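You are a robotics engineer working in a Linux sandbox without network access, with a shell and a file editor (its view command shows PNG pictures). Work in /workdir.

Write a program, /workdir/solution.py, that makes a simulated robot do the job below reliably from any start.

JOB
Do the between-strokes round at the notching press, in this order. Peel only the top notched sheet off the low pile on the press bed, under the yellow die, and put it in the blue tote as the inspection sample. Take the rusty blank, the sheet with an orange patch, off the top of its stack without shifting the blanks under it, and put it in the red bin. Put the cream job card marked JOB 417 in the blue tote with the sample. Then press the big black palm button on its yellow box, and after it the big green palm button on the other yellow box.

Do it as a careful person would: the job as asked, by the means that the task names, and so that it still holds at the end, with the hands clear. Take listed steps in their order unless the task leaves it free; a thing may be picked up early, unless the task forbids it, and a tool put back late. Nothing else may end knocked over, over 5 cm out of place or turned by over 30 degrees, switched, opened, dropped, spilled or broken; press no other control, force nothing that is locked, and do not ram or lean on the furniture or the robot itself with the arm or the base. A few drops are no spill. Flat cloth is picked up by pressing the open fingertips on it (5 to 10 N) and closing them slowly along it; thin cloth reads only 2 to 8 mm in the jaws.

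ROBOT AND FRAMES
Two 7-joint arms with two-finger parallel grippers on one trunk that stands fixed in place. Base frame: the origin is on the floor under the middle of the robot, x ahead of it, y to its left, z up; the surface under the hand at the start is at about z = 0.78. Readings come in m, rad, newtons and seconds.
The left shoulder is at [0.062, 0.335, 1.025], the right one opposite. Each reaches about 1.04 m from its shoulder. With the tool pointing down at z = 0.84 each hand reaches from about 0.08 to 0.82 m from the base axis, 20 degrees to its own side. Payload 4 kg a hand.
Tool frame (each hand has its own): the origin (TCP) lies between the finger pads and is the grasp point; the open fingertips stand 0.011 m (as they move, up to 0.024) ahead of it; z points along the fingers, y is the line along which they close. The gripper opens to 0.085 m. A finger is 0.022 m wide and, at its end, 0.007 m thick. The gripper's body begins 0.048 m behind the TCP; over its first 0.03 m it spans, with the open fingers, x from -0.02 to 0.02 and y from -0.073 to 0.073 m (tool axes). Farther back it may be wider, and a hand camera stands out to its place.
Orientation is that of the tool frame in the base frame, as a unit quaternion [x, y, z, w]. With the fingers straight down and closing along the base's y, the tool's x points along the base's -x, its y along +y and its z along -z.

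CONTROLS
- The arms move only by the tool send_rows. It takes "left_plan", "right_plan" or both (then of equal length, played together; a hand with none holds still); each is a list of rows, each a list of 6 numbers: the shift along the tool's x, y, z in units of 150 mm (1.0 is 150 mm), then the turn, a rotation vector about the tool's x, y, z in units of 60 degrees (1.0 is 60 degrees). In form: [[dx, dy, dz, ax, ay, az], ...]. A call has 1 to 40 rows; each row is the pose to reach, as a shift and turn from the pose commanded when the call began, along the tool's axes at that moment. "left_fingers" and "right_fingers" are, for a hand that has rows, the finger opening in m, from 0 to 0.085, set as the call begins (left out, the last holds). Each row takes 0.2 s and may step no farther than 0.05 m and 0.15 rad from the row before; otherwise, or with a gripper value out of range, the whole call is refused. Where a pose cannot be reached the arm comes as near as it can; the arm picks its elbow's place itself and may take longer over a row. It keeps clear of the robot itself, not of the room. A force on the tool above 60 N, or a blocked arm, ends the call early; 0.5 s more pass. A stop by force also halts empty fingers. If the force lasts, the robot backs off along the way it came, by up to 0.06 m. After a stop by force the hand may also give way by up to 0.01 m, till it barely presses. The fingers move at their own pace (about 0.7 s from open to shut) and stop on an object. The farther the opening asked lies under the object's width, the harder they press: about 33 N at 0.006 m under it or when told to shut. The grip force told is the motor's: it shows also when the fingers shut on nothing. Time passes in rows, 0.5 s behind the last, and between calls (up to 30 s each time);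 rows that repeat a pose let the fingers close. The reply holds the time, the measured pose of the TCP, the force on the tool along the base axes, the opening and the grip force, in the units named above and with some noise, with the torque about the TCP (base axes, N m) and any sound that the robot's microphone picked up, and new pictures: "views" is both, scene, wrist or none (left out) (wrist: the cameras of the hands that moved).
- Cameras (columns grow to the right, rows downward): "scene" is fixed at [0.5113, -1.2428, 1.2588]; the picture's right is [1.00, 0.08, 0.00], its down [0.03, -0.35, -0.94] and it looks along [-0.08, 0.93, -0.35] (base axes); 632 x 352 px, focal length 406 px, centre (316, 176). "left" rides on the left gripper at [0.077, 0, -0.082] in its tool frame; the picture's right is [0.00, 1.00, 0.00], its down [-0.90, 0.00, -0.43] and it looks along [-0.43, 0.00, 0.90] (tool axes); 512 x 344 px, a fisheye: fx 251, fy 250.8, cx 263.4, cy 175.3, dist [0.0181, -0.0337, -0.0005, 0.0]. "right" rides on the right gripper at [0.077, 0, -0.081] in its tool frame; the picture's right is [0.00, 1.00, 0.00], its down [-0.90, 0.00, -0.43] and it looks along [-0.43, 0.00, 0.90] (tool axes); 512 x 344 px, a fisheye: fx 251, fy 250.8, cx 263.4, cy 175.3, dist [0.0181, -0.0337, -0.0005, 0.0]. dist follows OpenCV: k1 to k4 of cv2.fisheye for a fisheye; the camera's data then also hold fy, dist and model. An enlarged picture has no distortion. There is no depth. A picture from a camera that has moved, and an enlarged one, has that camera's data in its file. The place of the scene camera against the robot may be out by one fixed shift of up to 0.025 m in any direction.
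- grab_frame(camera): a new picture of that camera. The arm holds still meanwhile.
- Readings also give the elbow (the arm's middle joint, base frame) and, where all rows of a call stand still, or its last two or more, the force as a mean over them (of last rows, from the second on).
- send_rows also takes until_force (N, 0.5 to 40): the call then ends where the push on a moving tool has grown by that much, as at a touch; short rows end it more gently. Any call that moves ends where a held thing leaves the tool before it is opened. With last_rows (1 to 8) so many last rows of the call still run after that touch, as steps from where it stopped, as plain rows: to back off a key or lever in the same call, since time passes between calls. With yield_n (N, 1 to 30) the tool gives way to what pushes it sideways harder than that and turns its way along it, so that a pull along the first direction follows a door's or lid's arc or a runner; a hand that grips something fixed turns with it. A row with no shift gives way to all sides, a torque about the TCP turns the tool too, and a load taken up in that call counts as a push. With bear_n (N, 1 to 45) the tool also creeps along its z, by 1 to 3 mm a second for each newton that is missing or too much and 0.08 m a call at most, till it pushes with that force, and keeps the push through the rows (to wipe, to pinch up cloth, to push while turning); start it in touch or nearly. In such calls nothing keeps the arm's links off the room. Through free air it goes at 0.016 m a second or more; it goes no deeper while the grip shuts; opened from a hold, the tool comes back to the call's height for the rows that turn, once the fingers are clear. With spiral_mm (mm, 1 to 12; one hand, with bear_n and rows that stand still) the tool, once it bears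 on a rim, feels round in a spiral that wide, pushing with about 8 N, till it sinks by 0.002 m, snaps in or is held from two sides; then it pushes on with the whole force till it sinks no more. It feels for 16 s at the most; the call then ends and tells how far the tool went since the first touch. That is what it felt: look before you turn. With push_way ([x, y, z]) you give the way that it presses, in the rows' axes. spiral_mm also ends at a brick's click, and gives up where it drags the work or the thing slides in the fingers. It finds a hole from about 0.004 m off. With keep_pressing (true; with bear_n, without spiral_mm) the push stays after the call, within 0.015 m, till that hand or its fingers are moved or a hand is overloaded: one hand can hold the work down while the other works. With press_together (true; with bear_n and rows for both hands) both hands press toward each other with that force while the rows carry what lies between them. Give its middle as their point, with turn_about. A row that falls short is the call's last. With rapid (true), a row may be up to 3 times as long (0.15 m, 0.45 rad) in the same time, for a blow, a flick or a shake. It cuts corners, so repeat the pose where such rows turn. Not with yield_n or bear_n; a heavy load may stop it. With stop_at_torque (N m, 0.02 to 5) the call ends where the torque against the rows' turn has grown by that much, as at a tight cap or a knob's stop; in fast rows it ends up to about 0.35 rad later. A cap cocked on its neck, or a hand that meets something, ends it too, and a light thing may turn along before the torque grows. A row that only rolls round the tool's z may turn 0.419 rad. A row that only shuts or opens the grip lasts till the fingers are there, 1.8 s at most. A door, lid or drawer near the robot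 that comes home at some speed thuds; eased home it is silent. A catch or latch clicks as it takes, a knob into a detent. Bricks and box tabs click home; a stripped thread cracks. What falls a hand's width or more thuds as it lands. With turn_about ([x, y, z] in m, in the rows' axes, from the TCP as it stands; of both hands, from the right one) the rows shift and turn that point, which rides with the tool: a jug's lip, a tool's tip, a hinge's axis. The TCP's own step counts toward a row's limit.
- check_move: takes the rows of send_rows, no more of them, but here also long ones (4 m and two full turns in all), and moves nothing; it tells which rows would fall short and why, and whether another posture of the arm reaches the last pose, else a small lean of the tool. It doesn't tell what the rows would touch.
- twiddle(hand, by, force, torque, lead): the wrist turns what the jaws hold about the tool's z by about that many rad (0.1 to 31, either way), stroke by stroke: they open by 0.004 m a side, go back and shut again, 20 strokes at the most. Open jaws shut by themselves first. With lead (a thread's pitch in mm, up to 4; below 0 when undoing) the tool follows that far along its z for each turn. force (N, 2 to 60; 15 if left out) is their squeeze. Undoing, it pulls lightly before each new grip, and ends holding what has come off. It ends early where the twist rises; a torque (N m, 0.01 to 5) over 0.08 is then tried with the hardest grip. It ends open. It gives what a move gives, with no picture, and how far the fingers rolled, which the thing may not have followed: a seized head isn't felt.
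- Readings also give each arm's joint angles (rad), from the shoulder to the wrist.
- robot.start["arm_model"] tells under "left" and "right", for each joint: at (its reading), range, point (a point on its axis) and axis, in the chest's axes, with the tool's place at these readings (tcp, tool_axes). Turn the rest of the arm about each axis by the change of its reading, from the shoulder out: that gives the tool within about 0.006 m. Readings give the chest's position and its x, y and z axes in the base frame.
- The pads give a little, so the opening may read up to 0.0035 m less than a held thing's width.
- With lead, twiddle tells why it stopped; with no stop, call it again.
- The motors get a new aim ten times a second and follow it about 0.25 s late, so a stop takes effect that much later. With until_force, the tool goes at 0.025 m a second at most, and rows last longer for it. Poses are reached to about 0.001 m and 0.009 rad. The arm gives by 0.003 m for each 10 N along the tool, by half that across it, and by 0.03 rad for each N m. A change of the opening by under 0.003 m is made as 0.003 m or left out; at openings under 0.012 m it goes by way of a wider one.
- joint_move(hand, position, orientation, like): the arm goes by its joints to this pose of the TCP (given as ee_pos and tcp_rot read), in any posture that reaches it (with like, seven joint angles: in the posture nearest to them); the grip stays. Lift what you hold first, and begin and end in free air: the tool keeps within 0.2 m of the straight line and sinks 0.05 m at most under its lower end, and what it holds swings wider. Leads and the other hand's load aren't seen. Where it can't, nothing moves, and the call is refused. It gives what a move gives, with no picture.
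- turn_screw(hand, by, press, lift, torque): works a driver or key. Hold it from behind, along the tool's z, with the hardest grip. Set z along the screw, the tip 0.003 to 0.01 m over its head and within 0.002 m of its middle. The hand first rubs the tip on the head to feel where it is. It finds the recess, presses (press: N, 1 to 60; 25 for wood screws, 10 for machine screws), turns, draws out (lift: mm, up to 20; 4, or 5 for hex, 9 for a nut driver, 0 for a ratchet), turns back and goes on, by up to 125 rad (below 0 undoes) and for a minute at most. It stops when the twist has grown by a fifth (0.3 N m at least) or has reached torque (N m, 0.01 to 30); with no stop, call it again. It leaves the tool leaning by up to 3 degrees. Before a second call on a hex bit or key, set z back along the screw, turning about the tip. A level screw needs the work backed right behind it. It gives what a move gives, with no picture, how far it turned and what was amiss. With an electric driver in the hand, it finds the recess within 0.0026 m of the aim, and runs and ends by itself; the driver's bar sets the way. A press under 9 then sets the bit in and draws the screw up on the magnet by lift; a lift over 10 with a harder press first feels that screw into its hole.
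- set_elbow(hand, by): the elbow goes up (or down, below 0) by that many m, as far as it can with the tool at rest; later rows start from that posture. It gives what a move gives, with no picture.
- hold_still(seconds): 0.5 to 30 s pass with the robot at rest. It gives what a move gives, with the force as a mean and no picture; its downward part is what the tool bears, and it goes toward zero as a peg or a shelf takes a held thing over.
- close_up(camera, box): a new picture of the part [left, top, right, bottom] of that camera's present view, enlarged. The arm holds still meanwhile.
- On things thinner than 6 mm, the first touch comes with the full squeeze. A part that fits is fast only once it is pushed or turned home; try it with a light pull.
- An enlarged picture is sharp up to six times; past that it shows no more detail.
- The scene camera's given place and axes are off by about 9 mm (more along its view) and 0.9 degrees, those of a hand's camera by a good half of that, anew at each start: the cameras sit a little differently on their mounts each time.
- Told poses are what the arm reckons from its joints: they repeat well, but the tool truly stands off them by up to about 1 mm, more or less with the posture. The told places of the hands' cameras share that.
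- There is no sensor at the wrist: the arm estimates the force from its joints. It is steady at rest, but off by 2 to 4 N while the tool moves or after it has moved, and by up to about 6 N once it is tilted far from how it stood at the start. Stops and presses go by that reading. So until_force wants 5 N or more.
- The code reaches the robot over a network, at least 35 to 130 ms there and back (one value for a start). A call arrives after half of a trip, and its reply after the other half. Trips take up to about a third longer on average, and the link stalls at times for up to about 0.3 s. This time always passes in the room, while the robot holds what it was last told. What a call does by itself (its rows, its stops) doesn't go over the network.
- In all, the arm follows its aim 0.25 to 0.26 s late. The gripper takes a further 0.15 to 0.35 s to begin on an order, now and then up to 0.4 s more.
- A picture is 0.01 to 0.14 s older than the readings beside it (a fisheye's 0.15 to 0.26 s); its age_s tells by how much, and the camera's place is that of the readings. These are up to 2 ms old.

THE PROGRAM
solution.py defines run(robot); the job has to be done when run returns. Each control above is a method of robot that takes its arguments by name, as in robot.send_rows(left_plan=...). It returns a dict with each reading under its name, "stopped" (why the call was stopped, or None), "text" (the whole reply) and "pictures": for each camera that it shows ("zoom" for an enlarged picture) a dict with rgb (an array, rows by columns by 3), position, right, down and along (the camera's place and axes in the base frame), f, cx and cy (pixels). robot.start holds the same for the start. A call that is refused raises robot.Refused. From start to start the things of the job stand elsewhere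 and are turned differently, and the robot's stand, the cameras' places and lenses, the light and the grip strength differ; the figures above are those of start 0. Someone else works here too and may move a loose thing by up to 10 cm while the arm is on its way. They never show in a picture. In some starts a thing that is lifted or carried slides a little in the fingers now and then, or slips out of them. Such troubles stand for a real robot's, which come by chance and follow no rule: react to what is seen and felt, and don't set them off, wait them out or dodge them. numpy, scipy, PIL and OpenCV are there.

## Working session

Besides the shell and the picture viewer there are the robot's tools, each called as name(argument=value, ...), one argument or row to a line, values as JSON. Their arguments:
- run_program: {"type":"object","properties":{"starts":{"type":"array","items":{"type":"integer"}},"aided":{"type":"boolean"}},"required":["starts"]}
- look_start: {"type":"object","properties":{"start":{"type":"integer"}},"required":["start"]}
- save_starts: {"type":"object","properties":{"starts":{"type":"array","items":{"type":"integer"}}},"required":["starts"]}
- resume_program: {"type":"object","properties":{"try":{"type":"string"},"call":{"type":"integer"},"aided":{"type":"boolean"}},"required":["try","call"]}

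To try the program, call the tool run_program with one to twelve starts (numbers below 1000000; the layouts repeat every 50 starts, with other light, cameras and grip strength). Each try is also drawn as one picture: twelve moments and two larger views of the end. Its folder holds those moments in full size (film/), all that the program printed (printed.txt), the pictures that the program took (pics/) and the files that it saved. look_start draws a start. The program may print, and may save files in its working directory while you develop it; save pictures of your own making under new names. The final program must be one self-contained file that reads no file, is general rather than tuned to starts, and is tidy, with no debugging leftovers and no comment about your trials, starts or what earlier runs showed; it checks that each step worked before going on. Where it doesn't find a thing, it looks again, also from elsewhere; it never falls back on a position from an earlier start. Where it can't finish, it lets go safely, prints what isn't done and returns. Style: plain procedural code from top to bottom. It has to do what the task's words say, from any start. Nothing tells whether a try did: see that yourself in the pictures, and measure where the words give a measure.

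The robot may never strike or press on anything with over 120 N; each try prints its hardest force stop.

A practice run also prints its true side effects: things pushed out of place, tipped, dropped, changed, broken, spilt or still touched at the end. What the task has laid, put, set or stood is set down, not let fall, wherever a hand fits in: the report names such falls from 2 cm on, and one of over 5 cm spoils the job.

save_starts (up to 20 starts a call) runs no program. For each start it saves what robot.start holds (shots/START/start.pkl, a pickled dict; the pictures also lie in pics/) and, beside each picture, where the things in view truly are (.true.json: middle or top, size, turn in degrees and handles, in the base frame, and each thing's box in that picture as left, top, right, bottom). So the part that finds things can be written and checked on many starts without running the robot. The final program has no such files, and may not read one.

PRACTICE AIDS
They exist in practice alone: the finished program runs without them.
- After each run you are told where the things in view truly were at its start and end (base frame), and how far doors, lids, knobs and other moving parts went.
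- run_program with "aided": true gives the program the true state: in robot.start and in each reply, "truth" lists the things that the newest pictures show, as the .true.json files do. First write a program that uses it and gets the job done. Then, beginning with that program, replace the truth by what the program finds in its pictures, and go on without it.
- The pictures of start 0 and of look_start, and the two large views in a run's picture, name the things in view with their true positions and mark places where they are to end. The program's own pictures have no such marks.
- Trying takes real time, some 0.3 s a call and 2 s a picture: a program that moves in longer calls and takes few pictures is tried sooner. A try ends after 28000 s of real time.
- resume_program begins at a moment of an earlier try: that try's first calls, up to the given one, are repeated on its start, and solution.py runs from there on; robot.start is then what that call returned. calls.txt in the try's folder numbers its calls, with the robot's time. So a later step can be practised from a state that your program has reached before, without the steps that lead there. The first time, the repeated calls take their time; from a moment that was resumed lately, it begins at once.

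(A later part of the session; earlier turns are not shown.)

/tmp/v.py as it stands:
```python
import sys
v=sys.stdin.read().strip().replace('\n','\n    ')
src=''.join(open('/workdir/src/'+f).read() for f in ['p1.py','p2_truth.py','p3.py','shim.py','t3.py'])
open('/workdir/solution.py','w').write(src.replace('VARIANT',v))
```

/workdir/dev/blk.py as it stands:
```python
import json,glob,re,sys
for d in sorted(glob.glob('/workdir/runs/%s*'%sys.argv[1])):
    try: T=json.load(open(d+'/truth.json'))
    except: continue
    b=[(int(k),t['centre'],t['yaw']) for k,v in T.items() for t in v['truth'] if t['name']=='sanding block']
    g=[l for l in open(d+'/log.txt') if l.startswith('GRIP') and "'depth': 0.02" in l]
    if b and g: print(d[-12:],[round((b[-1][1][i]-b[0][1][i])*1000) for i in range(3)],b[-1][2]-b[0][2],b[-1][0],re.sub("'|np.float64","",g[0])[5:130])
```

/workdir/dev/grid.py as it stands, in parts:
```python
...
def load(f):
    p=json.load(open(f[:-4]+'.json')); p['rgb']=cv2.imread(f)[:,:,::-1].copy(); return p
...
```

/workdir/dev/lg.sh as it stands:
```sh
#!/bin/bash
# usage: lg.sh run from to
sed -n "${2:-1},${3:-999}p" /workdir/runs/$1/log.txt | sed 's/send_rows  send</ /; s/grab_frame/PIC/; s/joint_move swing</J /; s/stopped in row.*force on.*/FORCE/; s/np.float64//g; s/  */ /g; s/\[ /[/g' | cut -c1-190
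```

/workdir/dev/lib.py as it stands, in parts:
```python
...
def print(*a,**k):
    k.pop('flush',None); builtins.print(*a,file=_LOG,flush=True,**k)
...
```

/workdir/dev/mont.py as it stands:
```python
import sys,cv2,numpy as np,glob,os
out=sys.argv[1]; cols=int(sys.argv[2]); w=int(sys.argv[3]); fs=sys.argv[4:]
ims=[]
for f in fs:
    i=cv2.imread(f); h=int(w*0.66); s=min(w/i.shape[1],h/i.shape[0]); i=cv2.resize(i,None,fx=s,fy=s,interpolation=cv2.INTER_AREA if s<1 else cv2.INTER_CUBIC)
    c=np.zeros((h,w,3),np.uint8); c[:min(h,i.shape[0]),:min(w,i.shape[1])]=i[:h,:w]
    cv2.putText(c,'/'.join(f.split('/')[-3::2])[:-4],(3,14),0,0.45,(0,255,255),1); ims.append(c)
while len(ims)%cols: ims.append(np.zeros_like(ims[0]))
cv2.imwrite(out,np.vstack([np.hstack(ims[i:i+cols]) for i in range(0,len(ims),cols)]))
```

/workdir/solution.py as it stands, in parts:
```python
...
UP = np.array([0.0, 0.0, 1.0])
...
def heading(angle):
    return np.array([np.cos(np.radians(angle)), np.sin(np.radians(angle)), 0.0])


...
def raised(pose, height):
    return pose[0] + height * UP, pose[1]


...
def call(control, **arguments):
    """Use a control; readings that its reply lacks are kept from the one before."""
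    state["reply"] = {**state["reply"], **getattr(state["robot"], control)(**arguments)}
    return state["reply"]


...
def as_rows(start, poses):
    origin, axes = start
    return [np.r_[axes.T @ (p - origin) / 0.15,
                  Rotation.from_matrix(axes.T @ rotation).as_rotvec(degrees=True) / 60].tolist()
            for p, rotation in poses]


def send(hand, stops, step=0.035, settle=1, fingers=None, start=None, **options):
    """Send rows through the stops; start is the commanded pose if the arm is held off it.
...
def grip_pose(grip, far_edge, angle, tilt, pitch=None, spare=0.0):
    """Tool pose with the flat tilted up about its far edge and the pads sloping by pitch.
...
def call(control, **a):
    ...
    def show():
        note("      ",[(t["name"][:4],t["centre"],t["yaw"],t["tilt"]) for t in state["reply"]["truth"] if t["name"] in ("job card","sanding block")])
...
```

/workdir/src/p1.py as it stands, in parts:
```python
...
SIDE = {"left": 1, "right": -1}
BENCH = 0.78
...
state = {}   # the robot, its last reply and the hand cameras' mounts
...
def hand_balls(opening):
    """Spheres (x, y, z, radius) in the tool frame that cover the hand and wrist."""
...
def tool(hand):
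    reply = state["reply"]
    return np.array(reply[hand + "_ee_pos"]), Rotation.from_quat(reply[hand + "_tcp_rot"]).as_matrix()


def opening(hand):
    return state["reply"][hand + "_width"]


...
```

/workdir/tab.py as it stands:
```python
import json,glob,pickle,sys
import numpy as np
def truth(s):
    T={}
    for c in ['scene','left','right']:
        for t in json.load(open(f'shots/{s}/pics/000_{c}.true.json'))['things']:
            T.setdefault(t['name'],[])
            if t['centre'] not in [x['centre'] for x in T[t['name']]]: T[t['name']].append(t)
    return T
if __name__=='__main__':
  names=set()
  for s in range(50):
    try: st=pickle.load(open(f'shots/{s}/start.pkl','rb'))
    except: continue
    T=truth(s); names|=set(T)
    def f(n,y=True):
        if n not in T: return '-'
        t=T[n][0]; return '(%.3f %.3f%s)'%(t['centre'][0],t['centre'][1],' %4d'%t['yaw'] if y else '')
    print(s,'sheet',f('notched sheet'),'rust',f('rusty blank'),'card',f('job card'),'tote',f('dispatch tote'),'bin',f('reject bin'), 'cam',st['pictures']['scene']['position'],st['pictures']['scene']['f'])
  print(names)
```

View /workdir/start0/pics/000_scene.png

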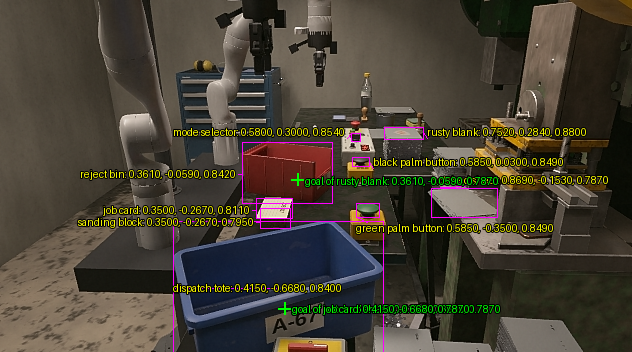

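```bash
cd /workdir; cat > /tmp/variant.txt <<'E'
pressed = raised(way[3], sink - 0.002)
send(hand,[pressed],settle=2)
send(hand,[pressed],start=pressed,fingers=0,settle=2); show()
end = grip_pose(grip, far - 0.02*heading(angle) + 0.02*UP, angle, p, p)
call("send_rows", right_plan=as_rows(pressed,[end,end]), rapid=True); show()
E
python3 /tmp/v.py < /tmp/variant.txt; tail -12 solution.py
```

```text
    G=jaw_gape(grip); p=grip["pitch"]
    move(hand, [raised(tool(hand), 0.04)] + way[:2], fingers=G)
    move(hand, way[2:3], step=0.01)
    sink = touch(hand, way[3], 0.003, 0.007); show(); note(sink)
    far=at+heading(angle)*length/2
    def lifted(tilt,G,back=0): return grip_pose(grip,far-back*heading(angle),angle,tilt,p,grip["depth"]*np.tan(np.radians(p-tilt))-G)
    pressed = raised(way[3], sink - 0.002)
    send(hand,[pressed],settle=2)
    send(hand,[pressed],start=pressed,fingers=0,settle=2); show()
    end = grip_pose(grip, far - 0.02*heading(angle) + 0.02*UP, angle, p, p)
    call("send_rows", right_plan=as_rows(pressed,[end,end]), rapid=True); show()
    move(hand,[raised(tool(hand),0.02),raised(tool(hand),0.05)]); show()
```

resume_program(
  try="025_start108",
  call=85,
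  aided=true,
)

```text
start 108: the program ran to its end; ended at 224 s after 7 calls; force stops 0; side effects: job card is still touched; picture: runs/032_start108/film.png
truly, at the start (base frame, m): notched sheet middle [0.819, -0.153, 0.787], turned -77.0 degrees; dispatch tote middle [0.356, -0.516, 0.84], turned 82.0 degrees; rusty blank middle [0.702, 0.284, 0.88], turned -90.0 degrees; reject bin middle [0.314, -0.056, 0.842], turned -176.0 degrees; job card middle [0.3, -0.262, 0.811], turned -90.0 degrees; black palm button middle [0.535, 0.03, 0.849], slid to -0.0 (shut 0.0, open 0.006); green palm button middle [0.535, -0.35, 0.849], slid to -0.0 (shut 0.0, open 0.006); counter reset button middle [0.515, 0.205, 0.852], slid to -0.0 (shut 0.0, open 0.005); sanding block middle [0.3, -0.262, 0.795], turned -90.0 degrees; mode selector middle [0.53, 0.3, 0.854], turned to 0.0 degrees (shut 0.0, open 60.0); steel blank middle [0.702, 0.284, 0.879], turned -91.0 degrees; steel blank middle [0.701, 0.285, 0.875], turned -92.0 degrees; steel blank middle [0.702, 0.285, 0.876], turned -91.0 degrees; steel blank middle [0.702, 0.285, 0.875], turned -91.0 degrees; strapped blank bundle middle [0.703, 0.286, 0.859], turned -92.0 degrees; strapped blank bundle middle [0.703, 0.286, 0.828], turned -92.0 degrees
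truly, at the end (base frame, m): notched sheet middle [0.375, -0.517, 0.784], turned -98.0 degrees; dispatch tote middle [0.356, -0.516, 0.84], turned 82.0 degrees; rusty blank middle [0.316, -0.056, 0.784], turned -85.0 degrees; reject bin middle [0.315, -0.056, 0.843], turned -176.0 degrees; job card middle [0.327, -0.263, 0.91], turned -90.0 degrees; black palm button middle [0.535, 0.03, 0.849], slid to -0.0 (shut 0.0, open 0.006); green palm button middle [0.535, -0.35, 0.849], slid to -0.0 (shut 0.0, open 0.006); sanding block middle [0.309, -0.263, 0.795], turned -90.0 degrees; emergency stop knob middle [0.535, 0.48, 0.869], slid to 0.0 (shut 0.0, open 0.008); start button middle [0.52, 0.415, 0.852], slid to -0.0 (shut 0.0, open 0.005); stop button middle [0.52, 0.365, 0.852], slid to -0.0 (shut 0.0, open 0.005); mode selector middle [0.53, 0.3, 0.854], turned to 0.0 degrees (shut 0.0, open 60.0); marker pen middle [0.35, 0.7, 0.789], turned -82.0 degrees
truly, parts that move: black palm button slides from 0 (shut) to 6 (open) mm: -0 at the start, -0 to -0 on the way, -0 at the end; green palm button slides from 0 (shut) to 6 (open) mm: -0 at the start, -0 to -0 on the way, -0 at the end; counter reset button slides from 0 (shut) to 5 (open) mm: -0 at the start, -0 to -0 on the way, -0 at the end; mode selector turns from 0 (shut) to 60 (open) degrees: 0 at the start, 0 to 0 on the way, 0 at the end; stop button slides from 0 (shut) to 5 (open) mm: -0 at the start, -0 to -0 on the way, -0 at the end; start button slides from 0 (shut) to 5 (open) mm: -0 at the start, -0 to -0 on the way, -0 at the end; emergency stop knob slides from 0 (shut) to 8 (open) mm: 0 at the start, 0 to 0 on the way, 0 at the end; mains isolator turns from 0 (shut) to 90 (open) degrees: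 90 at the start, 90 to 90 on the way, 90 at the end
```

resume_program(
  try="025_start128",
  call=85,
  aided=true,
)

```text
start 128: the program ran to its end; ended at 220 s after 7 calls; force stops 0; side effects: job card is still touched; picture: runs/033_start128/film.png
truly, at the start (base frame, m): notched sheet middle [0.869, -0.203, 0.787], turned -77.0 degrees; dispatch tote middle [0.402, -0.673, 0.84], turned 63.0 degrees; rusty blank middle [0.752, 0.234, 0.88], turned -90.0 degrees; reject bin middle [0.355, -0.013, 0.843], turned 174.0 degrees; job card middle [0.35, -0.319, 0.811], turned -90.0 degrees; black palm button middle [0.585, -0.02, 0.849], slid to -0.0 (shut 0.0, open 0.006); green palm button middle [0.585, -0.4, 0.849], slid to -0.0 (shut 0.0, open 0.006); counter reset button middle [0.565, 0.155, 0.852], slid to -0.0 (shut 0.0, open 0.005); sanding block middle [0.35, -0.319, 0.795], turned -90.0 degrees; mode selector middle [0.58, 0.25, 0.854], turned to 0.0 degrees (shut 0.0, open 60.0); stop button middle [0.57, 0.315, 0.852], slid to -0.0 (shut 0.0, open 0.005)
truly, at the end (base frame, m): notched sheet middle [0.419, -0.683, 0.784], turned -117.0 degrees; dispatch tote middle [0.402, -0.673, 0.84], turned 63.0 degrees; rusty blank middle [0.353, -0.012, 0.784], turned -97.0 degrees; reject bin middle [0.356, -0.013, 0.843], turned 175.0 degrees; job card middle [0.349, -0.336, 0.932], turned -90.0 degrees; black palm button middle [0.585, -0.02, 0.849], slid to -0.0 (shut 0.0, open 0.006); green palm button middle [0.585, -0.4, 0.849], slid to -0.0 (shut 0.0, open 0.006); sanding block middle [0.35, -0.33, 0.795], turned -88.0 degrees; emergency stop knob middle [0.585, 0.43, 0.869], slid to 0.0 (shut 0.0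, open 0.008); start button middle [0.57, 0.365, 0.852], slid to -0.0 (shut 0.0, open 0.005); marker pen middle [0.4, 0.65, 0.789], turned -82.0 degrees; stop button middle [0.57, 0.315, 0.852], slid to -0.0 (shut 0.0, open 0.005); big spanner middle [0.305, 0.674, 0.785], turned -88.0 degrees; mode selector middle [0.58, 0.25, 0.854], turned to 0.0 degrees (shut 0.0, open 60.0)
truly, parts that move: black palm button slides from 0 (shut) to 6 (open) mm: -0 at the start, -0 to -0 on the way, -0 at the end; green palm button slides from 0 (shut) to 6 (open) mm: -0 at the start, -0 to -0 on the way, -0 at the end; counter reset button slides from 0 (shut) to 5 (open) mm: -0 at the start, -0 to -0 on the way, -0 at the end; mode selector turns from 0 (shut) to 60 (open) degrees: 0 at the start, 0 to 0 on the way, 0 at the end; stop button slides from 0 (shut) to 5 (open) mm: -0 at the start, -0 to -0 on the way, -0 at the end; start button slides from 0 (shut) to 5 (open) mm: -0 at the start, -0 to -0 on the way, -0 at the end; emergency stop knob slides from 0 (shut) to 8 (open) mm: 0 at the start, 0 to 0 on the way, 0 at the end; shank nut turns from 0 (shut) to 360 (open) degrees: 0 at the start, 0 to 0 on the way, 0 at the end
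```

```bash
cd /workdir; dev/lg.sh 032_start108; echo; dev/lg.sh 033_start128; python3 dev/blk.py 025
```

```text
 1 215.2 r move [0.3743 -0.2808 0.846 ] F [-1. 1.6 0.2] w 0.0299 0.0 
 2 216.8 r move [0.3539 -0.2816 0.8245] F [-1.6 1.4 1.1] w 0.0299 0.0 
 3 218.8 r touch [0.3541 -0.2807 0.8179] F [-1.1 2. 2.2] w 0.0299 1.1 the force on the tool change
 [('job ', [0.318, -0.262, 0.811], -90.0, 0), ('sand', [0.3, -0.262, 0.795], -90.0, 0)]
-0.001217831090570054
 4 220.0 r send_rows send [0.3538 -0.2808 0.8176] F [-0.3 2.5 4.9] w 0.0304 2.1 
 5 221.6 r send_rows send [0.3522 -0.2814 0.8226] F [-1.3 1.9 16.8] w 0.0179 44.6 
 [('job ', [0.318, -0.263, 0.812], -90.0, 2), ('sand', [0.3, -0.262, 0.795], -90.0, 0)]
 6 222.6 r send_rows [0.3542 -0.2816 0.8884] F [-0.4 2.2 -1.5] w 0.0023 39.4 
 HELD job card [0.019 0. 0.041]
 [('job ', [0.326, -0.263, 0.859], -90.0, 46), ('sand', [0.309, -0.263, 0.795], -90.0, 0)]
 7 223.8 r move [0.3548 -0.2814 0.9389] F [-0.8 2.1 0.2] w 0.0023 38.6 
 HELD job card [0.019 0.001 0.041]
 [('job ', [0.327, -0.263, 0.909], -90.0, 46), ('sand', [0.309, -0.263, 0.795], -90.0, 0)]

 1 210.6 r move [0.3459 -0.4181 0.8497] F [-2.3 -0.4 0. ] w 0.0329 0.0 
 2 212.3 r move [0.3463 -0.3979 0.827 ] F [-3.8 -0.8 -0.4] w 0.0329 0.0 
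 3 214.2 r touch [0.3463 -0.3985 0.8201] F [-3.8 -0.6 1.6] w 0.0331 0.4 the force on the tool change
 [('job ', [0.349, -0.338, 0.811], -90.0, 0), ('sand', [0.35, -0.319, 0.795], -90.0, 0)]
-0.0015033812234710453
 4 215.5 r send_rows send [0.3457 -0.3987 0.8193] F [-2.7 -0.4 5.3] w 0.0336 1.8 
 5 217.3 r send_rows send [0.3456 -0.3965 0.8226] F [-2.8 0.4 14.3] w 0.0228 22.3 
 [('job ', [0.349, -0.338, 0.811], -90.0, 0), ('sand', [0.35, -0.319, 0.795], -90.0, 0)]
 6 218.6 r send_rows [0.3456 -0.3804 0.9336] F [-3.3 0.4 -0.8] w 0.0024 17.3 
 HELD job card [-0.02 -0.001 0.065]
 [('job ', [0.349, -0.336, 0.882], -90.0, 49), ('sand', [0.35, -0.33, 0.795], -88.0, 0)]
 7 219.8 r move [0.3458 -0.3808 0.9833] F [-2.5 -1.8 0.9] w 0.0024 17.2 
 HELD job card [-0.02 -0.001 0.065]
 [('job ', [0.349, -0.336, 0.932], -90.0, 49), ('sand', [0.35, -0.33, 0.795], -88.0, 0)]
025_start108 [-1, -3, 0] -20.0 122 {angle: 180.0, length: 0.076, width: 0.127, depth: 0.021, pitch: 46, roll: -1, skew: 0, offset: 0.01905, hand: right} [(4.99)
025_start111 [0, 0, 0] 0.0 98 {angle: 180.0, length: 0.076, width: 0.127, depth: 0.021, pitch: 46, roll: 1, skew: 0, offset: 0.0, hand: right} [(7.05)]

025_start116 [0, -1, 0] 3.0 109 {angle: 180.0, length: 0.076, width: 0.127, depth: 0.021, pitch: 46, roll: -1, skew: 0, offset: 0.0, hand: right} [(3.75), (3
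025_start124 [-1, -6, 0] -1.0 125 {angle: 90.0, length: 0.127, width: 0.076, depth: 0.021, pitch: 46, roll: -1, skew: 0, offset: 0.0, hand: right} [(3.47), (4.
025_start127 [-40, 0, 0] -6.0 124 {angle: 180.0, length: 0.076, width: 0.127, depth: 0.021, pitch: 46, roll: -1, skew: -20, offset: 0.0, hand: right} [(3.63), 
025_start128 [-1, -11, 0] 1.0 120 {angle: 90.0, length: 0.127, width: 0.076, depth: 0.021, pitch: 50, roll: -1, skew: -20, offset: 0.0, hand: right} [(3.59), (
025_start133 [4, -1, 0] -1.0 109 {angle: 0.0, length: 0.076, width: 0.127, depth: 0.021, pitch: 50, roll: 1, skew: 0, offset: 0.0, hand: right} [(4.05), (4.18
025_start138 [0, 0, 0] 0.0 100 {angle: 90.0, length: 0.127, width: 0.076, depth: 0.021, pitch: 50, roll: -1, skew: 0, offset: 0.0, hand: right} [(3.55), (3.
025_start142 [-1, -7, 0] 0.0 125 {angle: 90.0, length: 0.127, width: 0.076, depth: 0.021, pitch: 46, roll: -1, skew: 0, offset: 0.0, hand: right} [(3.61)]

025_start149 [5, -1, 0] 0.0 110 {angle: 180.0, length: 0.076, width: 0.127, depth: 0.021, pitch: 46, roll: -1, skew: 0, offset: 0.0, hand: right} [(3.65), (4
```

```bash
cd /workdir; grep -l MOVED runs/0[12]*/log.txt | head -20; grep -h MOVED runs/025*/log.txt | cut -c1-150 | head -8; python3 - <<'E'
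from tab import truth
T=truth(0)
for n,v in T.items(): print(n,v[0]['centre'],v[0].get('size'),len(v))
E
P=runs/025_start142/pics; python3 dev/mont.py /tmp/m.png 3 512 $P/000_left.png $P/003_left.png $P/005_left.png $P/008_left.png $P/010_left.png $P/000_right.png $P/013_right.png $P/015_right.png $P/018_right.png
```

```text
runs/015_start53/log.txt
runs/016_start53/log.txt
runs/016_start91/log.txt
runs/019_start52/log.txt
runs/019_start66/log.txt
runs/019_start68/log.txt
runs/019_start70/log.txt
runs/019_start78/log.txt
runs/019_start91/log.txt
runs/019_start92/log.txt
runs/019_start99/log.txt
runs/025_start102/log.txt
runs/025_start108/log.txt
runs/025_start111/log.txt
runs/025_start116/log.txt
runs/025_start124/log.txt
runs/025_start127/log.txt
runs/025_start128/log.txt
runs/025_start133/log.txt
runs/025_start138/log.txt
MOVED notched sheet (array([ 0.819, -0.203,  0.787]), -77.0) [ 0.774 -0.213  0.787] -77.0
MOVED rusty blank (array([0.702, 0.234, 0.88 ]), -90.0) [0.662 0.233 0.88 ] -90.0
MOVED notched sheet (array([ 0.819, -0.153,  0.787]), -77.0) [ 0.776 -0.163  0.787] -76.0
MOVED rusty blank (array([0.702, 0.284, 0.88 ]), -90.0) [0.666 0.284 0.88 ] -90.0
MOVED job card (array([ 0.3  , -0.262,  0.812]), -90.0) [ 0.318 -0.262  0.812] -90.0
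MOVED notched sheet (array([ 0.819, -0.203,  0.787]), -77.0) [ 0.786 -0.21   0.787] -78.0
MOVED notched sheet (array([ 0.786, -0.21 ,  0.787]), -78.0) [ 0.777 -0.212  0.787] -78.0
MOVED notched sheet (array([ 0.777, -0.212,  0.787]), -78.0) [ 0.774 -0.213  0.787] -78.0
notched sheet [0.869, -0.153, 0.787] [0.185, 0.12, 0.001] 1
dispatch tote [0.415, -0.668, 0.84] [0.3, 0.2, 0.12] 1
rusty blank [0.752, 0.284, 0.88] [0.185, 0.12, 0.001] 1
reject bin [0.361, -0.059, 0.842] [0.15, 0.235, 0.125] 1
job card [0.35, -0.267, 0.811] [0.127, 0.076, 0.002] 1
black palm button [0.585, 0.03, 0.849] None 1
green palm button [0.585, -0.35, 0.849] None 1
counter reset button [0.565, 0.205, 0.852] None 1
mode selector [0.58, 0.3, 0.854] None 1
sanding block [0.35, -0.267, 0.795] [0.11, 0.062, 0.03] 1
stop button [0.57, 0.365, 0.852] None 1
steel blank [0.752, 0.284, 0.879] [0.185, 0.12, 0.001] 4
start button [0.57, 0.415, 0.852] None 1
```

View /tmp/m.png

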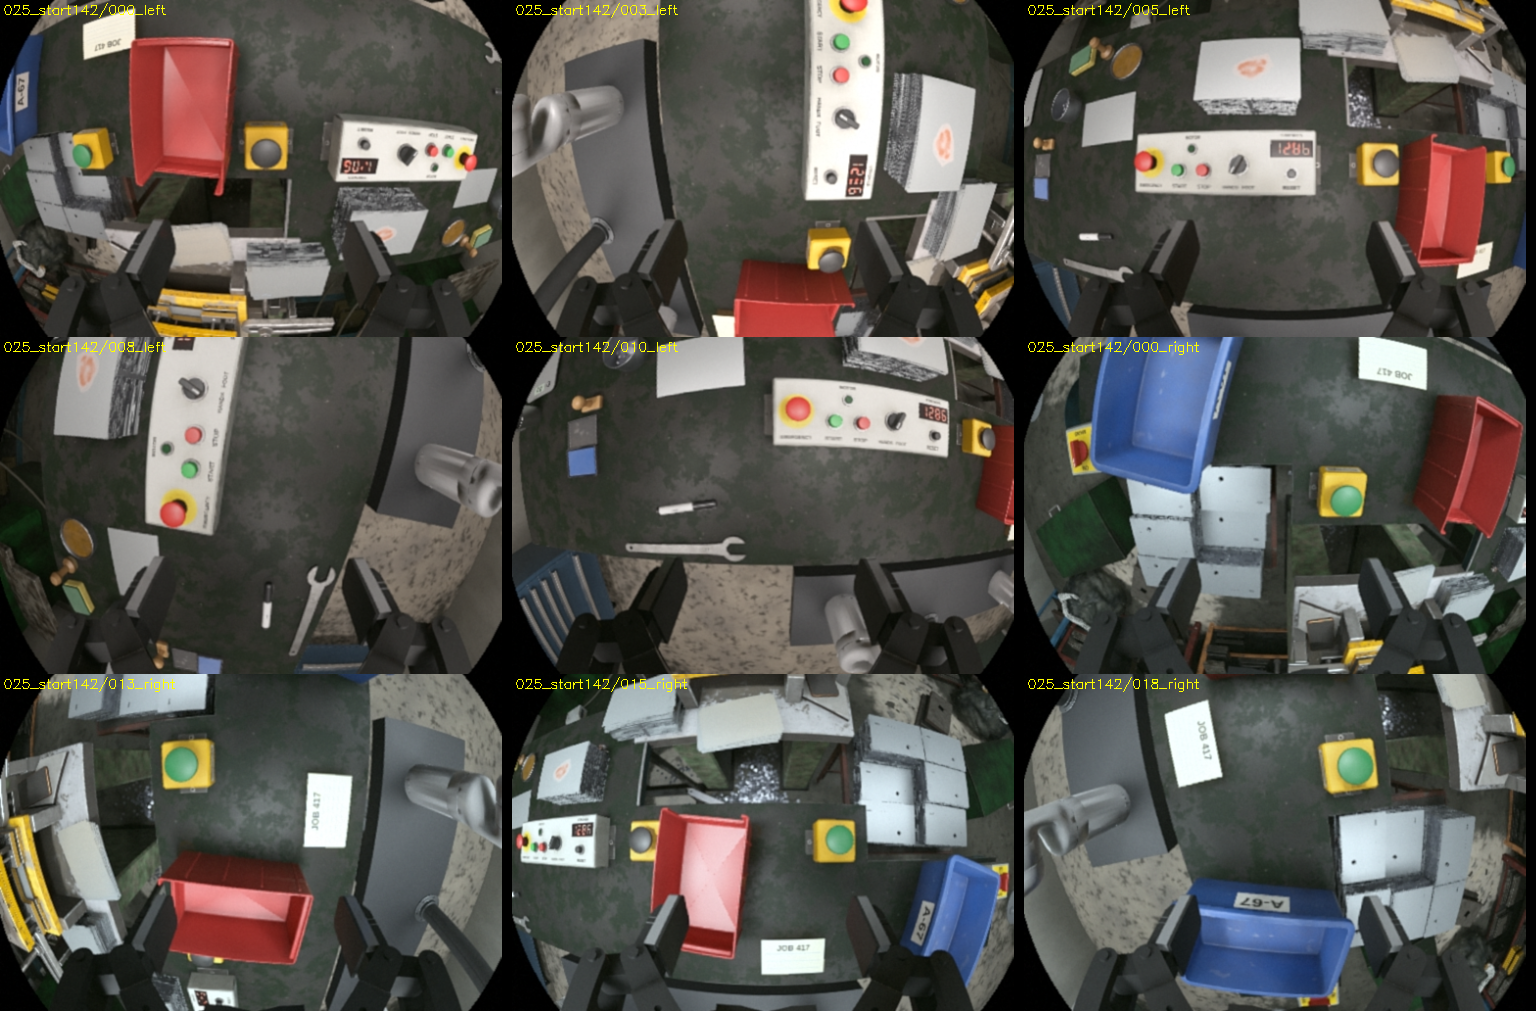

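```bash
cd /workdir; cat runs/025_start142/pics/003_left.json; echo; python3 - <<'E'
import pickle,numpy as np
from scipy.spatial.transform import Rotation as R
np.set_printoptions(precision=4,suppress=True)
for s in (0,1,2,3,4):
    st=pickle.load(open(f'shots/{s}/start.pkl','rb'))
    for h in ('left','right'):
        p=st['pictures'][h]; Q=R.from_quat(st[h+'_tcp_rot']).as_matrix()
        print(s,h,Q.T@(np.array(p['position'])-st[h+'_ee_pos']),Q.T@p['along'],Q.T@p['right'],p['f'],p['cx'],p['cy'],p['dist'],p['rgb'].shape,p['rgb'].dtype)
E
python3 -c "
import json
T=json.load(open('/workdir/runs/025_start142/truth.json'))
for k,v in T.items(): print(k,v['who'][:2],end='; ')
print(T['25']['truth'][:2])
print({t['name']:(t['centre'],t.get('foot_top_z')) for v in T.values() for t in v['truth']})"
```

```text
{"position": [0.4206, 0.3484, 1.2089], "right": [1.0, -0.0066, -0.0019], "down": [-0.0055, -0.9378, 0.3472], "along": [-0.004, -0.3472, -0.9378], "f": 251.0, "cx": 263.4, "cy": 175.3, "fy": 250.8, "dist": [0.0181, -0.0337, -0.0005, 0.0], "model": "fisheye", "age_s": 0.183}
0 left [ 0.0765 -0.0009 -0.0824] [-0.4309  0.0005  0.9024] [ 0.0005  1.     -0.0004] 251.0 263.4 175.3 [ 0.0181 -0.0337 -0.0005  0.    ] (344, 512, 3) uint8
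0 right [ 0.0761 -0.0008 -0.0817] [-0.4324 -0.0006  0.9016] [-0.0012  1.      0.0001] 251.0 263.4 175.3 [ 0.0181 -0.0337 -0.0005  0.    ] (344, 512, 3) uint8
1 left [ 0.076   0.0002 -0.082 ] [-0.4308  0.0001  0.9024] [-0.0005  1.     -0.0004] 251.0 263.4 175.3 [ 0.0181 -0.0337 -0.0005  0.    ] (344, 512, 3) uint8
1 right [ 0.0759  0.0007 -0.082 ] [-0.4289  0.0001  0.9033] [0.001  1.     0.0003] 251.0 263.4 175.3 [ 0.0181 -0.0337 -0.0005  0.    ] (344, 512, 3) uint8
2 left [ 0.0778  0.0003 -0.0823] [-0.4324 -0.0006  0.9017] [0.0008 1.     0.0011] 251.0 263.4 175.3 [ 0.0181 -0.0337 -0.0005  0.    ] (344, 512, 3) uint8
2 right [ 0.0782 -0.0002 -0.0819] [-0.4313 -0.0005  0.9023] [0.0018 1.     0.0014] 251.0 263.4 175.3 [ 0.0181 -0.0337 -0.0005  0.    ] (344, 512, 3) uint8
3 left [ 0.0765  0.001  -0.0817] [-0.4305 -0.0015  0.9026] [-0.0018  1.      0.0007] 251.0 263.4 175.3 [ 0.0181 -0.0337 -0.0005  0.    ] (344, 512, 3) uint8
3 right [ 0.0776  0.0014 -0.0818] [-0.4296 -0.0011  0.903 ] [-0.0027  1.     -0.0001] 251.0 263.4 175.3 [ 0.0181 -0.0337 -0.0005  0.    ] (344, 512, 3) uint8
4 left [ 0.0772 -0.0007 -0.0822] [-0.4294 -0.0014  0.9031] [-0.0006  1.      0.0011] 251.0 263.4 175.3 [ 0.0181 -0.0337 -0.0005  0.    ] (344, 512, 3) uint8
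4 right [ 0.0766 -0.001  -0.0816] [-0.4286 -0.0003  0.9035] [-0.0002  1.      0.0002] 251.0 263.4 175.3 [ 0.0181 -0.0337 -0.0005  0.    ] (344, 512, 3) uint8
2 ['survey']; 4 ['survey']; 6 ['survey']; 8 ['survey']; 10 ['survey']; 12 ['survey']; 14 ['survey']; 16 ['survey']; 20 ['find_flat', 'take']; 27 ['find_flat', 'take']; 37 ['find_box', 'put']; 39 ['find_box', 'put']; 42 ['find_box', 'put']; 46 ['find_box', 'put']; 50 ['find_flat', 'take']; 57 ['find_flat', 'take']; 67 ['find_box', 'put']; 69 ['find_box', 'put']; 72 ['find_box', 'put']; 76 ['find_box', 'put']; 81 ['find_flat', 'take']; 88 ['find_flat', 'take']; 99 ['find_box', 'put']; 101 ['find_box', 'put']; 104 ['find_box', 'put']; 108 ['find_box', 'put']; 112 ['find_button', 'press_button']; 125 ['find_button', 'press_button']; Traceback (most recent call last):
  File "<string>", line 5, in <module>
    print(T['25']['truth'][:2])
          ~^^^^^^
KeyError: '25'
```

```bash
cd /workdir; cat > src/p2a.py <<'E'
# ---------------------------------------------------------------- cameras

def project(view, points):
    """Pixels of base-frame points in a hand camera's fisheye picture."""
    x, y, z = np.moveaxis((points - view["at"]) @ view["axes"], -1, 0)
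    radius = np.hypot(x, y) + 1e-9
    angle = np.minimum(np.arctan2(radius, z), 1.4)
    scale = angle * np.polyval([*view["dist"][::-1], 1], angle ** 2) / radius
    return np.stack([view["cx"] + view["f"] * x * scale, view["cy"] + view["fy"] * y * scale], -1) - 0.5


def on_level(view, pixels, height):
    """Points where the rays through these pixels meet a level plane."""
    offset = (pixels + 0.5 - [view["cx"], view["cy"]]) / [view["f"], view["fy"]]
    angle = bent = np.linalg.norm(offset, axis=-1, keepdims=True) + 1e-9
    for _ in range(8):
        angle = bent / np.polyval([*view["dist"][::-1], 1], angle ** 2)
    rays = np.concatenate([offset / bent * np.sin(angle), np.cos(angle)], -1) @ view["axes"].T
    return view["at"] + rays * (height - view["at"][2]) / np.minimum(rays[..., 2:], -0.05)


def sample(view, image, points):
    """Values of an image at a two-dimensional array of base-frame points."""
    return cv2.remap(image, project(view, points).astype(np.float32), None, cv2.INTER_LINEAR)


def remounted(view, mount):
    """The view with its camera shifted and turned on its mount."""
    at, axes = view["told"]
    return dict(view, at=at + axes @ mount[:3], axes=axes @ Rotation.from_rotvec(mount[3:]).as_matrix())


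def as_view(hand, picture):
    """A picture with its camera's place, and a mask of what the lens and the fingers leave clear."""
    told = np.array(picture["position"]), np.column_stack([picture[axis] for axis in ("right", "down", "along")])
    view = remounted(dict(picture, told=told), state["mounts"][hand])
    view["rgb"] = np.asarray(picture["rgb"], np.float32)
    clear = np.zeros(view["rgb"].shape[:2], np.uint8)
    cv2.circle(clear, (round(view["cx"]), round(view["cy"])), round(0.98 * view["f"]), 1, -1)
    at, rotation = tool(hand)
    for *ball, radius in hand_balls(opening(hand))[11:]:
        centre = at + rotation @ ball
        size = view["f"] * (radius + 0.007) / np.linalg.norm(centre - view["at"])
        cv2.circle(clear, project(view, centre).round().astype(int), round(size), 0, -1)
    view["clear"] = cv2.erode(clear, np.ones((5, 5)), borderValue=0).astype(np.float32)
    return view


def look(hand):
    call("hold_still", seconds=0.5)
    return as_view(hand, call("grab_frame", camera=hand)["pictures"][hand])


def level_grid(centre, angle, size, step):
    """Points of a level rectangle; rows run along the heading, columns to its left."""
    along, across = [np.arange(-side / 2, side / 2, step) for side in size]
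    return centre + along[:, None, None] * heading(angle) + across[None, :, None] * heading(angle + 90)


def bench_matches(one, other):
    """Pixel pairs at which two views show the same spot of the bench's mottled top."""
    step, half, reach = 0.0015, 16, 12
    grid = level_grid(np.array([0.42, 0, BENCH]), 0, (0.6, 2.0), step)
    maps, clear = [], True
    for view in (one, other):
        gray = np.log(sample(view, view["rgb"].mean(axis=2), grid) + 8)
        maps.append(np.clip(cv2.GaussianBlur(gray, (0, 0), 1) - cv2.GaussianBlur(gray, (0, 0), 6), -0.1, 0.1))
        seen = (sample(view, view["clear"], grid) > 0.99) & (np.linalg.norm(grid - view["at"], axis=2) < 0.62)
        clear = clear & cv2.erode(seen.astype(np.uint8), np.ones((2 * half, 2 * half))).astype(bool)
    pairs, edge = [], half + reach
    for i, j in np.argwhere(clear[edge:-edge:12, edge:-edge:12]) * 12 + edge:
        score = cv2.matchTemplate(maps[1][i - edge:i + edge + 1, j - edge:j + edge + 1],
                                  maps[0][i - half:i + half + 1, j - half:j + half + 1], cv2.TM_CCOEFF_NORMED)
        a, b = np.unravel_index(score.argmax(), score.shape)
        if score[a, b] > 0.6 and 0 < min(a, b) and max(a, b) < 2 * reach:
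            shift = [a - reach + summit(*score[a - 1:a + 2, b]), b - reach + summit(*score[a, b - 1:b + 2]), 0]
            pairs.append([project(one, grid[i, j]), project(other, grid[i, j] + step * np.array(shift))])
    return np.reshape(pairs, (-1, 2, 2))


def summit(before, peak, after):
    """Where a parabola through three neighbouring values peaks, in steps from the middle one."""
    return 0.5 * (before - after) / np.minimum(before - 2 * peak + after, -1e-9)


def calibrate(hand, views):
    """Find the camera's true seat on its mount: the one with which its views of the bench agree."""
    mount = state["mounts"][hand]
    for tolerances in ((0.004, 0.001), (0.001, 0.0005)):
        views = [remounted(view, mount) for view in views]
        matches = [(one, other, bench_matches(one, other)) for one, other in itertools.combinations(views, 2)]

        def gaps(trial):
            apart = [on_level(remounted(one, trial), pairs[:, 0], BENCH)
                     - on_level(remounted(other, trial), pairs[:, 1], BENCH) for one, other, pairs in matches]
            return np.r_[np.concatenate(apart)[:, :2].ravel(), trial * [0.1, 0.1, 0.1, 0.05, 0.05, 0.05]]

        for tolerance in tolerances:
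            fit = least_squares(gaps, mount, loss="cauchy", f_scale=tolerance, x_scale=0.005)
            mount = fit.x
    agreeing = np.sum(np.hypot(*fit.fun[:-6].reshape(-1, 2).T) < 0.001)
    note("MOUNT", hand, 1000 * mount[:3], np.degrees(mount[3:]), agreeing, len(fit.fun) // 2)
    state["mounts"][hand] = mount
    return agreeing


E
cat > dev/fr.py <<'E'
import sys,json,glob,re,types,time
import numpy as np,cv2
np.set_printoptions(precision=3,suppress=True,linewidth=200)
import os
SRC=[f for f in ['p1.py','p2a.py','p2b.py'] if os.path.exists('/workdir/src/'+f)]
exec(''.join(open('/workdir/src/'+f).read() for f in SRC))
VERB=[True]
def note(*a):
    if VERB[0]: print('   ',*a)
CAMR=np.column_stack([[0,1,0],[-0.9025,0,-0.4307],[-0.4307,0,0.9025]])
def frames(run):
    d='/workdir/runs/'+run
    T=json.load(open(d+'/truth.json')); keys=sorted(T,key=int)
    W={}
    for l in open(d+'/log.txt'):
        m=re.match(r' *(\d+) +[\d.]+ [lr] (grab_frame|close_up).* w (\S+)',l)
        if m: W[m[1]]=float(m[3])
    fs=[f for f in sorted(glob.glob(d+'/pics/*.png')) if '/000_' not in f]
    out=[]
    for f,k in [(d+'/pics/000_left.png',None),(d+'/pics/000_right.png',None)]+list(zip(fs,keys)):
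        out.append(dict(file=f,hand=f.split('_')[-1][:-4],who=T[k]['who'] if k else ['survey'],truth=T[k]['truth'] if k else [],w=W.get(k,0.085)))
    return out
def load(fr):
    p=json.load(open(fr['file'][:-4]+'.json')); p['rgb']=cv2.imread(fr['file'])[:,:,::-1].copy(); h=fr['hand']
    R=np.column_stack([p['right'],p['down'],p['along']])@CAMR.T
    state['reply']={h+'_ee_pos':np.array(p['position'])-R@[0.077,0,-0.082],h+'_tcp_rot':Rotation.from_matrix(R).as_quat(),h+'_width':fr['w']}
    state.setdefault('mounts',{}).setdefault(h,np.zeros(6))
    return as_view(h,p)
def mounts(run,fresh=False):
    f='/workdir/runs/'+run+'/mounts.json'
    state['mounts']={h:np.zeros(6) for h in SIDE}
    if os.path.exists(f) and not fresh:
        state['mounts']={h:np.array(v) for h,v in json.load(open(f)).items()}; return
    F=frames(run)
    for h in SIDE: calibrate(h,[load(x) for x in F if x['hand']==h and 'survey' in x['who']])
    json.dump({h:v.tolist() for h,v in state['mounts'].items()},open(f,'w'))
def runs(*pats): return [os.path.basename(os.path.dirname(d)) for p in pats for d in sorted(glob.glob('/workdir/runs/%s*/truth.json'%p))]
def top(truth,name):
    ts=[t for t in truth if t['name']==name]
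    return max(ts,key=lambda t:t['centre'][2]) if ts else None
def save(f,im): cv2.imwrite(f,np.clip(im,0,255).astype(np.uint8)[:,:,::-1] if im.ndim==3 else np.clip(im,0,255).astype(np.uint8))
def tile(ims,cols):
    h=max(i.shape[0] for i in ims); w=max(i.shape[1] for i in ims); out=np.zeros(((len(ims)+cols-1)//cols*h,cols*w,3),np.float32)
    for k,i in enumerate(ims): out[k//cols*h:k//cols*h+i.shape[0],k%cols*w:k%cols*w+i.shape[1]]=i
    return out
E
cat > /tmp/a.py <<'E'
exec(open('/workdir/dev/fr.py').read())
for r in runs('025'):
    t=time.time(); print(r); mounts(r,True); print('   %.1fs'%(time.time()-t))
E
python3 /tmp/a.py
```

```text
025_start102
    MOUNT left [2.406 3.987 2.212] [ 0.353 -0.033 -0.142] 390 1855
    MOUNT right [ 1.658 -3.594 -4.567] [-0.286 -0.377 -0.264] 314 1856
   19.0s
025_start108
    MOUNT left [-6.803  1.344  9.727] [0.451 0.007 0.076] 951 2271
    MOUNT right [  1.841  -0.673 -15.997] [ 0.27  -0.293 -0.372] 616 2432
   17.1s
025_start111
    MOUNT left [ 2.357 -1.161  5.45 ] [ 0.322 -0.351  0.125] 1197 2470
    MOUNT right [ 2.393 -4.84   4.649] [-0.173 -0.191  0.253] 557 2344
   19.3s
025_start116
    MOUNT left [-5.483 -0.201 -8.733] [-0.107  0.161 -0.082] 205 1792
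    MOUNT right [ -2.561  -2.284 -10.929] [ 0.12  -0.224  0.133] 408 1875
   17.4s
025_start124
    MOUNT left [-5.575  2.932 -0.471] [-0.641  0.017 -0.122] 257 1870
    MOUNT right [-0.875 -2.55  -8.515] [-0.465  0.08   0.406] 247 1882
   18.2s
025_start127
    MOUNT left [ 3.85   0.285 -0.563] [ 0.258  0.486 -0.007] 569 2102
    MOUNT right [ 4.663 -3.327  5.017] [-0.26  -0.459 -0.354] 879 2189
   17.0s
025_start128
    MOUNT left [  2.526   1.112 -14.112] [-0.071  0.541 -0.238] 1414 2433
    MOUNT right [-0.378 -0.596 -1.12 ] [-0.342 -0.034 -0.285] 1123 2957
   18.8s
025_start133
    MOUNT left [ 0.466 -3.39   8.458] [-0.604  0.044 -0.313] 367 2135
    MOUNT right [ 2.335 -6.485  6.464] [-0.004 -0.226  0.232] 233 1771
   21.1s
025_start138
    MOUNT left [-0.039 -3.701 -8.603] [ 0.118  0.147 -0.382] 499 2049
    MOUNT right [ 1.424 -2.33   2.67 ] [0.114 0.518 0.138] 145 1577
   20.6s
025_start141
    MOUNT left [ 0.504  0.294 -7.697] [ 0.104 -0.127 -0.376] 891 2276
    MOUNT right [ 8.201 -6.8    4.204] [ 0.497 -0.099 -0.008] 783 1964
   20.0s
025_start142
    MOUNT left [ 1.791 -1.151  1.251] [-0.217 -0.646 -0.462] 1094 2515
    MOUNT right [ 2.793 -0.459 -6.33 ] [ 0.748 -0.064 -0.397] 921 2615
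   19.7s
025_start149
    MOUNT left [-1.069 -2.092  0.177] [-0.182 -0.345 -0.604] 374 1694
    MOUNT right [ 3.192 -4.982 -2.659] [-0.204  0.536  0.246] 689 1940
   19.8s
```

```bash
cd /workdir; cat > /tmp/a.py <<'E'
exec(open('/workdir/dev/fr.py').read())
import matplotlib; matplotlib.use('Agg'); import matplotlib.pyplot as plt
r='025_start138'; mounts(r); h='right'
V=[load(x) for x in frames(r) if x['hand']==h and 'survey' in x['who']]
grid = level_grid(np.array([0.42, -0.3, BENCH]), 0, (0.6, 1.1), 0.0015)
fig,ax=plt.subplots(3,3,figsize=(18,10)); ax=ax.ravel()
for k,v in enumerate(V): ax[k].imshow(np.clip(sample(v,v['rgb']*(0.3+0.7*v['clear'][...,None]),grid)/128,0,1)); ax[k].axis('off')
for k,(a,b) in enumerate([(0,1),(1,3),(2,3),(0,4)]):
    p=bench_matches(V[a],V[b]); A=on_level(V[a],p[:,0],BENCH); B=on_level(V[b],p[:,1],BENCH)
    ax[5+k].quiver(A[:,1],-A[:,0],np.clip(B-A,-.005,.005)[:,1],-np.clip(B-A,-.005,.005)[:,0],scale=0.2,width=0.002); ax[5+k].set_xlim(-.85,.25); ax[5+k].set_ylim(-.72,-.12); ax[5+k].set_title(str((a,b)))
plt.tight_layout(); plt.savefig('/tmp/m.png',dpi=85)
E
python3 /tmp/a.py
```

```text
Traceback (most recent call last):
  File "/tmp/a.py", line 2, in <module>
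    import matplotlib; matplotlib.use('Agg'); import matplotlib.pyplot as plt
    ^^^^^^^^^^^^^^^^^
ModuleNotFoundError: No module named 'matplotlib'
```

View /tmp/m.png

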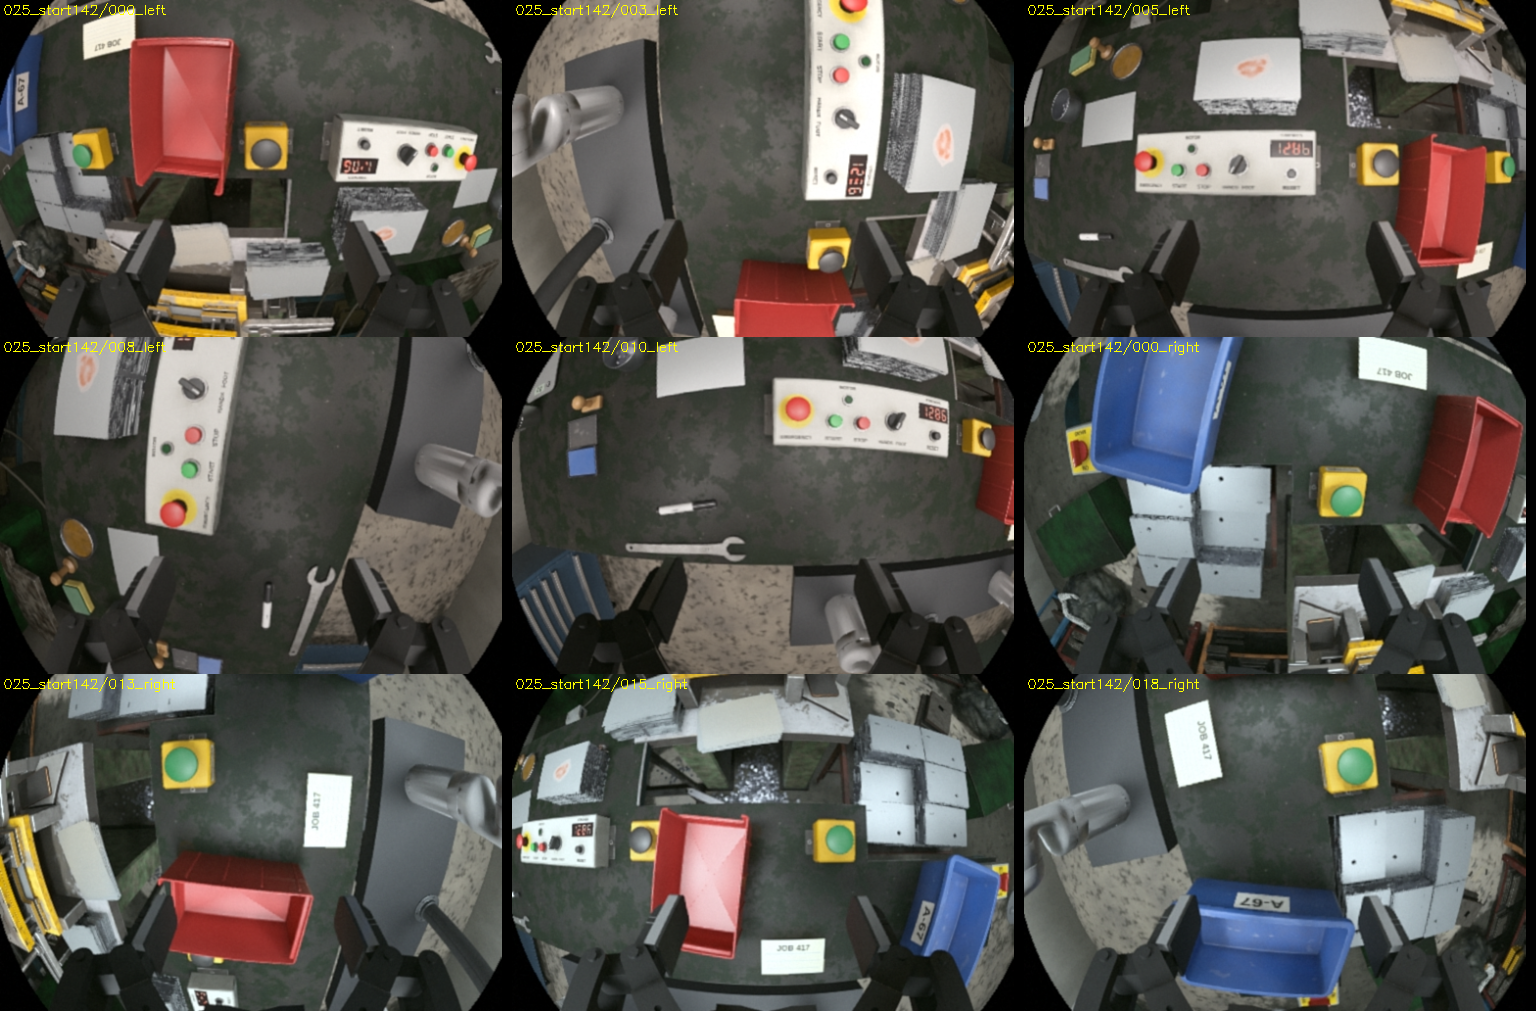

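```bash
cd /workdir; rm /tmp/m.png; cat > /tmp/a.py <<'E'
exec(open('/workdir/dev/fr.py').read())
r='025_start138'; mounts(r); h='right'
V=[load(x) for x in frames(r) if x['hand']==h and 'survey' in x['who']]
st=0.002
grid = level_grid(np.array([0.42, -0.3, BENCH]), 0, (0.6, 1.0), st)
ims=[np.clip(sample(v,v['rgb']*(0.3+0.7*v['clear'][...,None]),grid)*2,0,255) for v in V]
for (a,b) in [(0,1),(1,3),(2,3),(0,4)]:
    p=bench_matches(V[a],V[b]); A=on_level(V[a],p[:,0],BENCH); B=on_level(V[b],p[:,1],BENCH); im=(ims[a]*0.5).copy()
    for x,y in zip(A,B):
        u=((x-grid[0,0])[1::-1]/st); d=(y-x)[1::-1]/st*4
        if np.linalg.norm(y-x)<0.006: cv2.line(im,u.astype(int),(u+d).astype(int),(255,255,0),1)
        cv2.circle(im,u.astype(int),1,(255,0,0),-1)
    ims.append(im)
save('/tmp/m.png',tile(ims,3))
E
python3 /tmp/a.py
```

```text
(no output)
```

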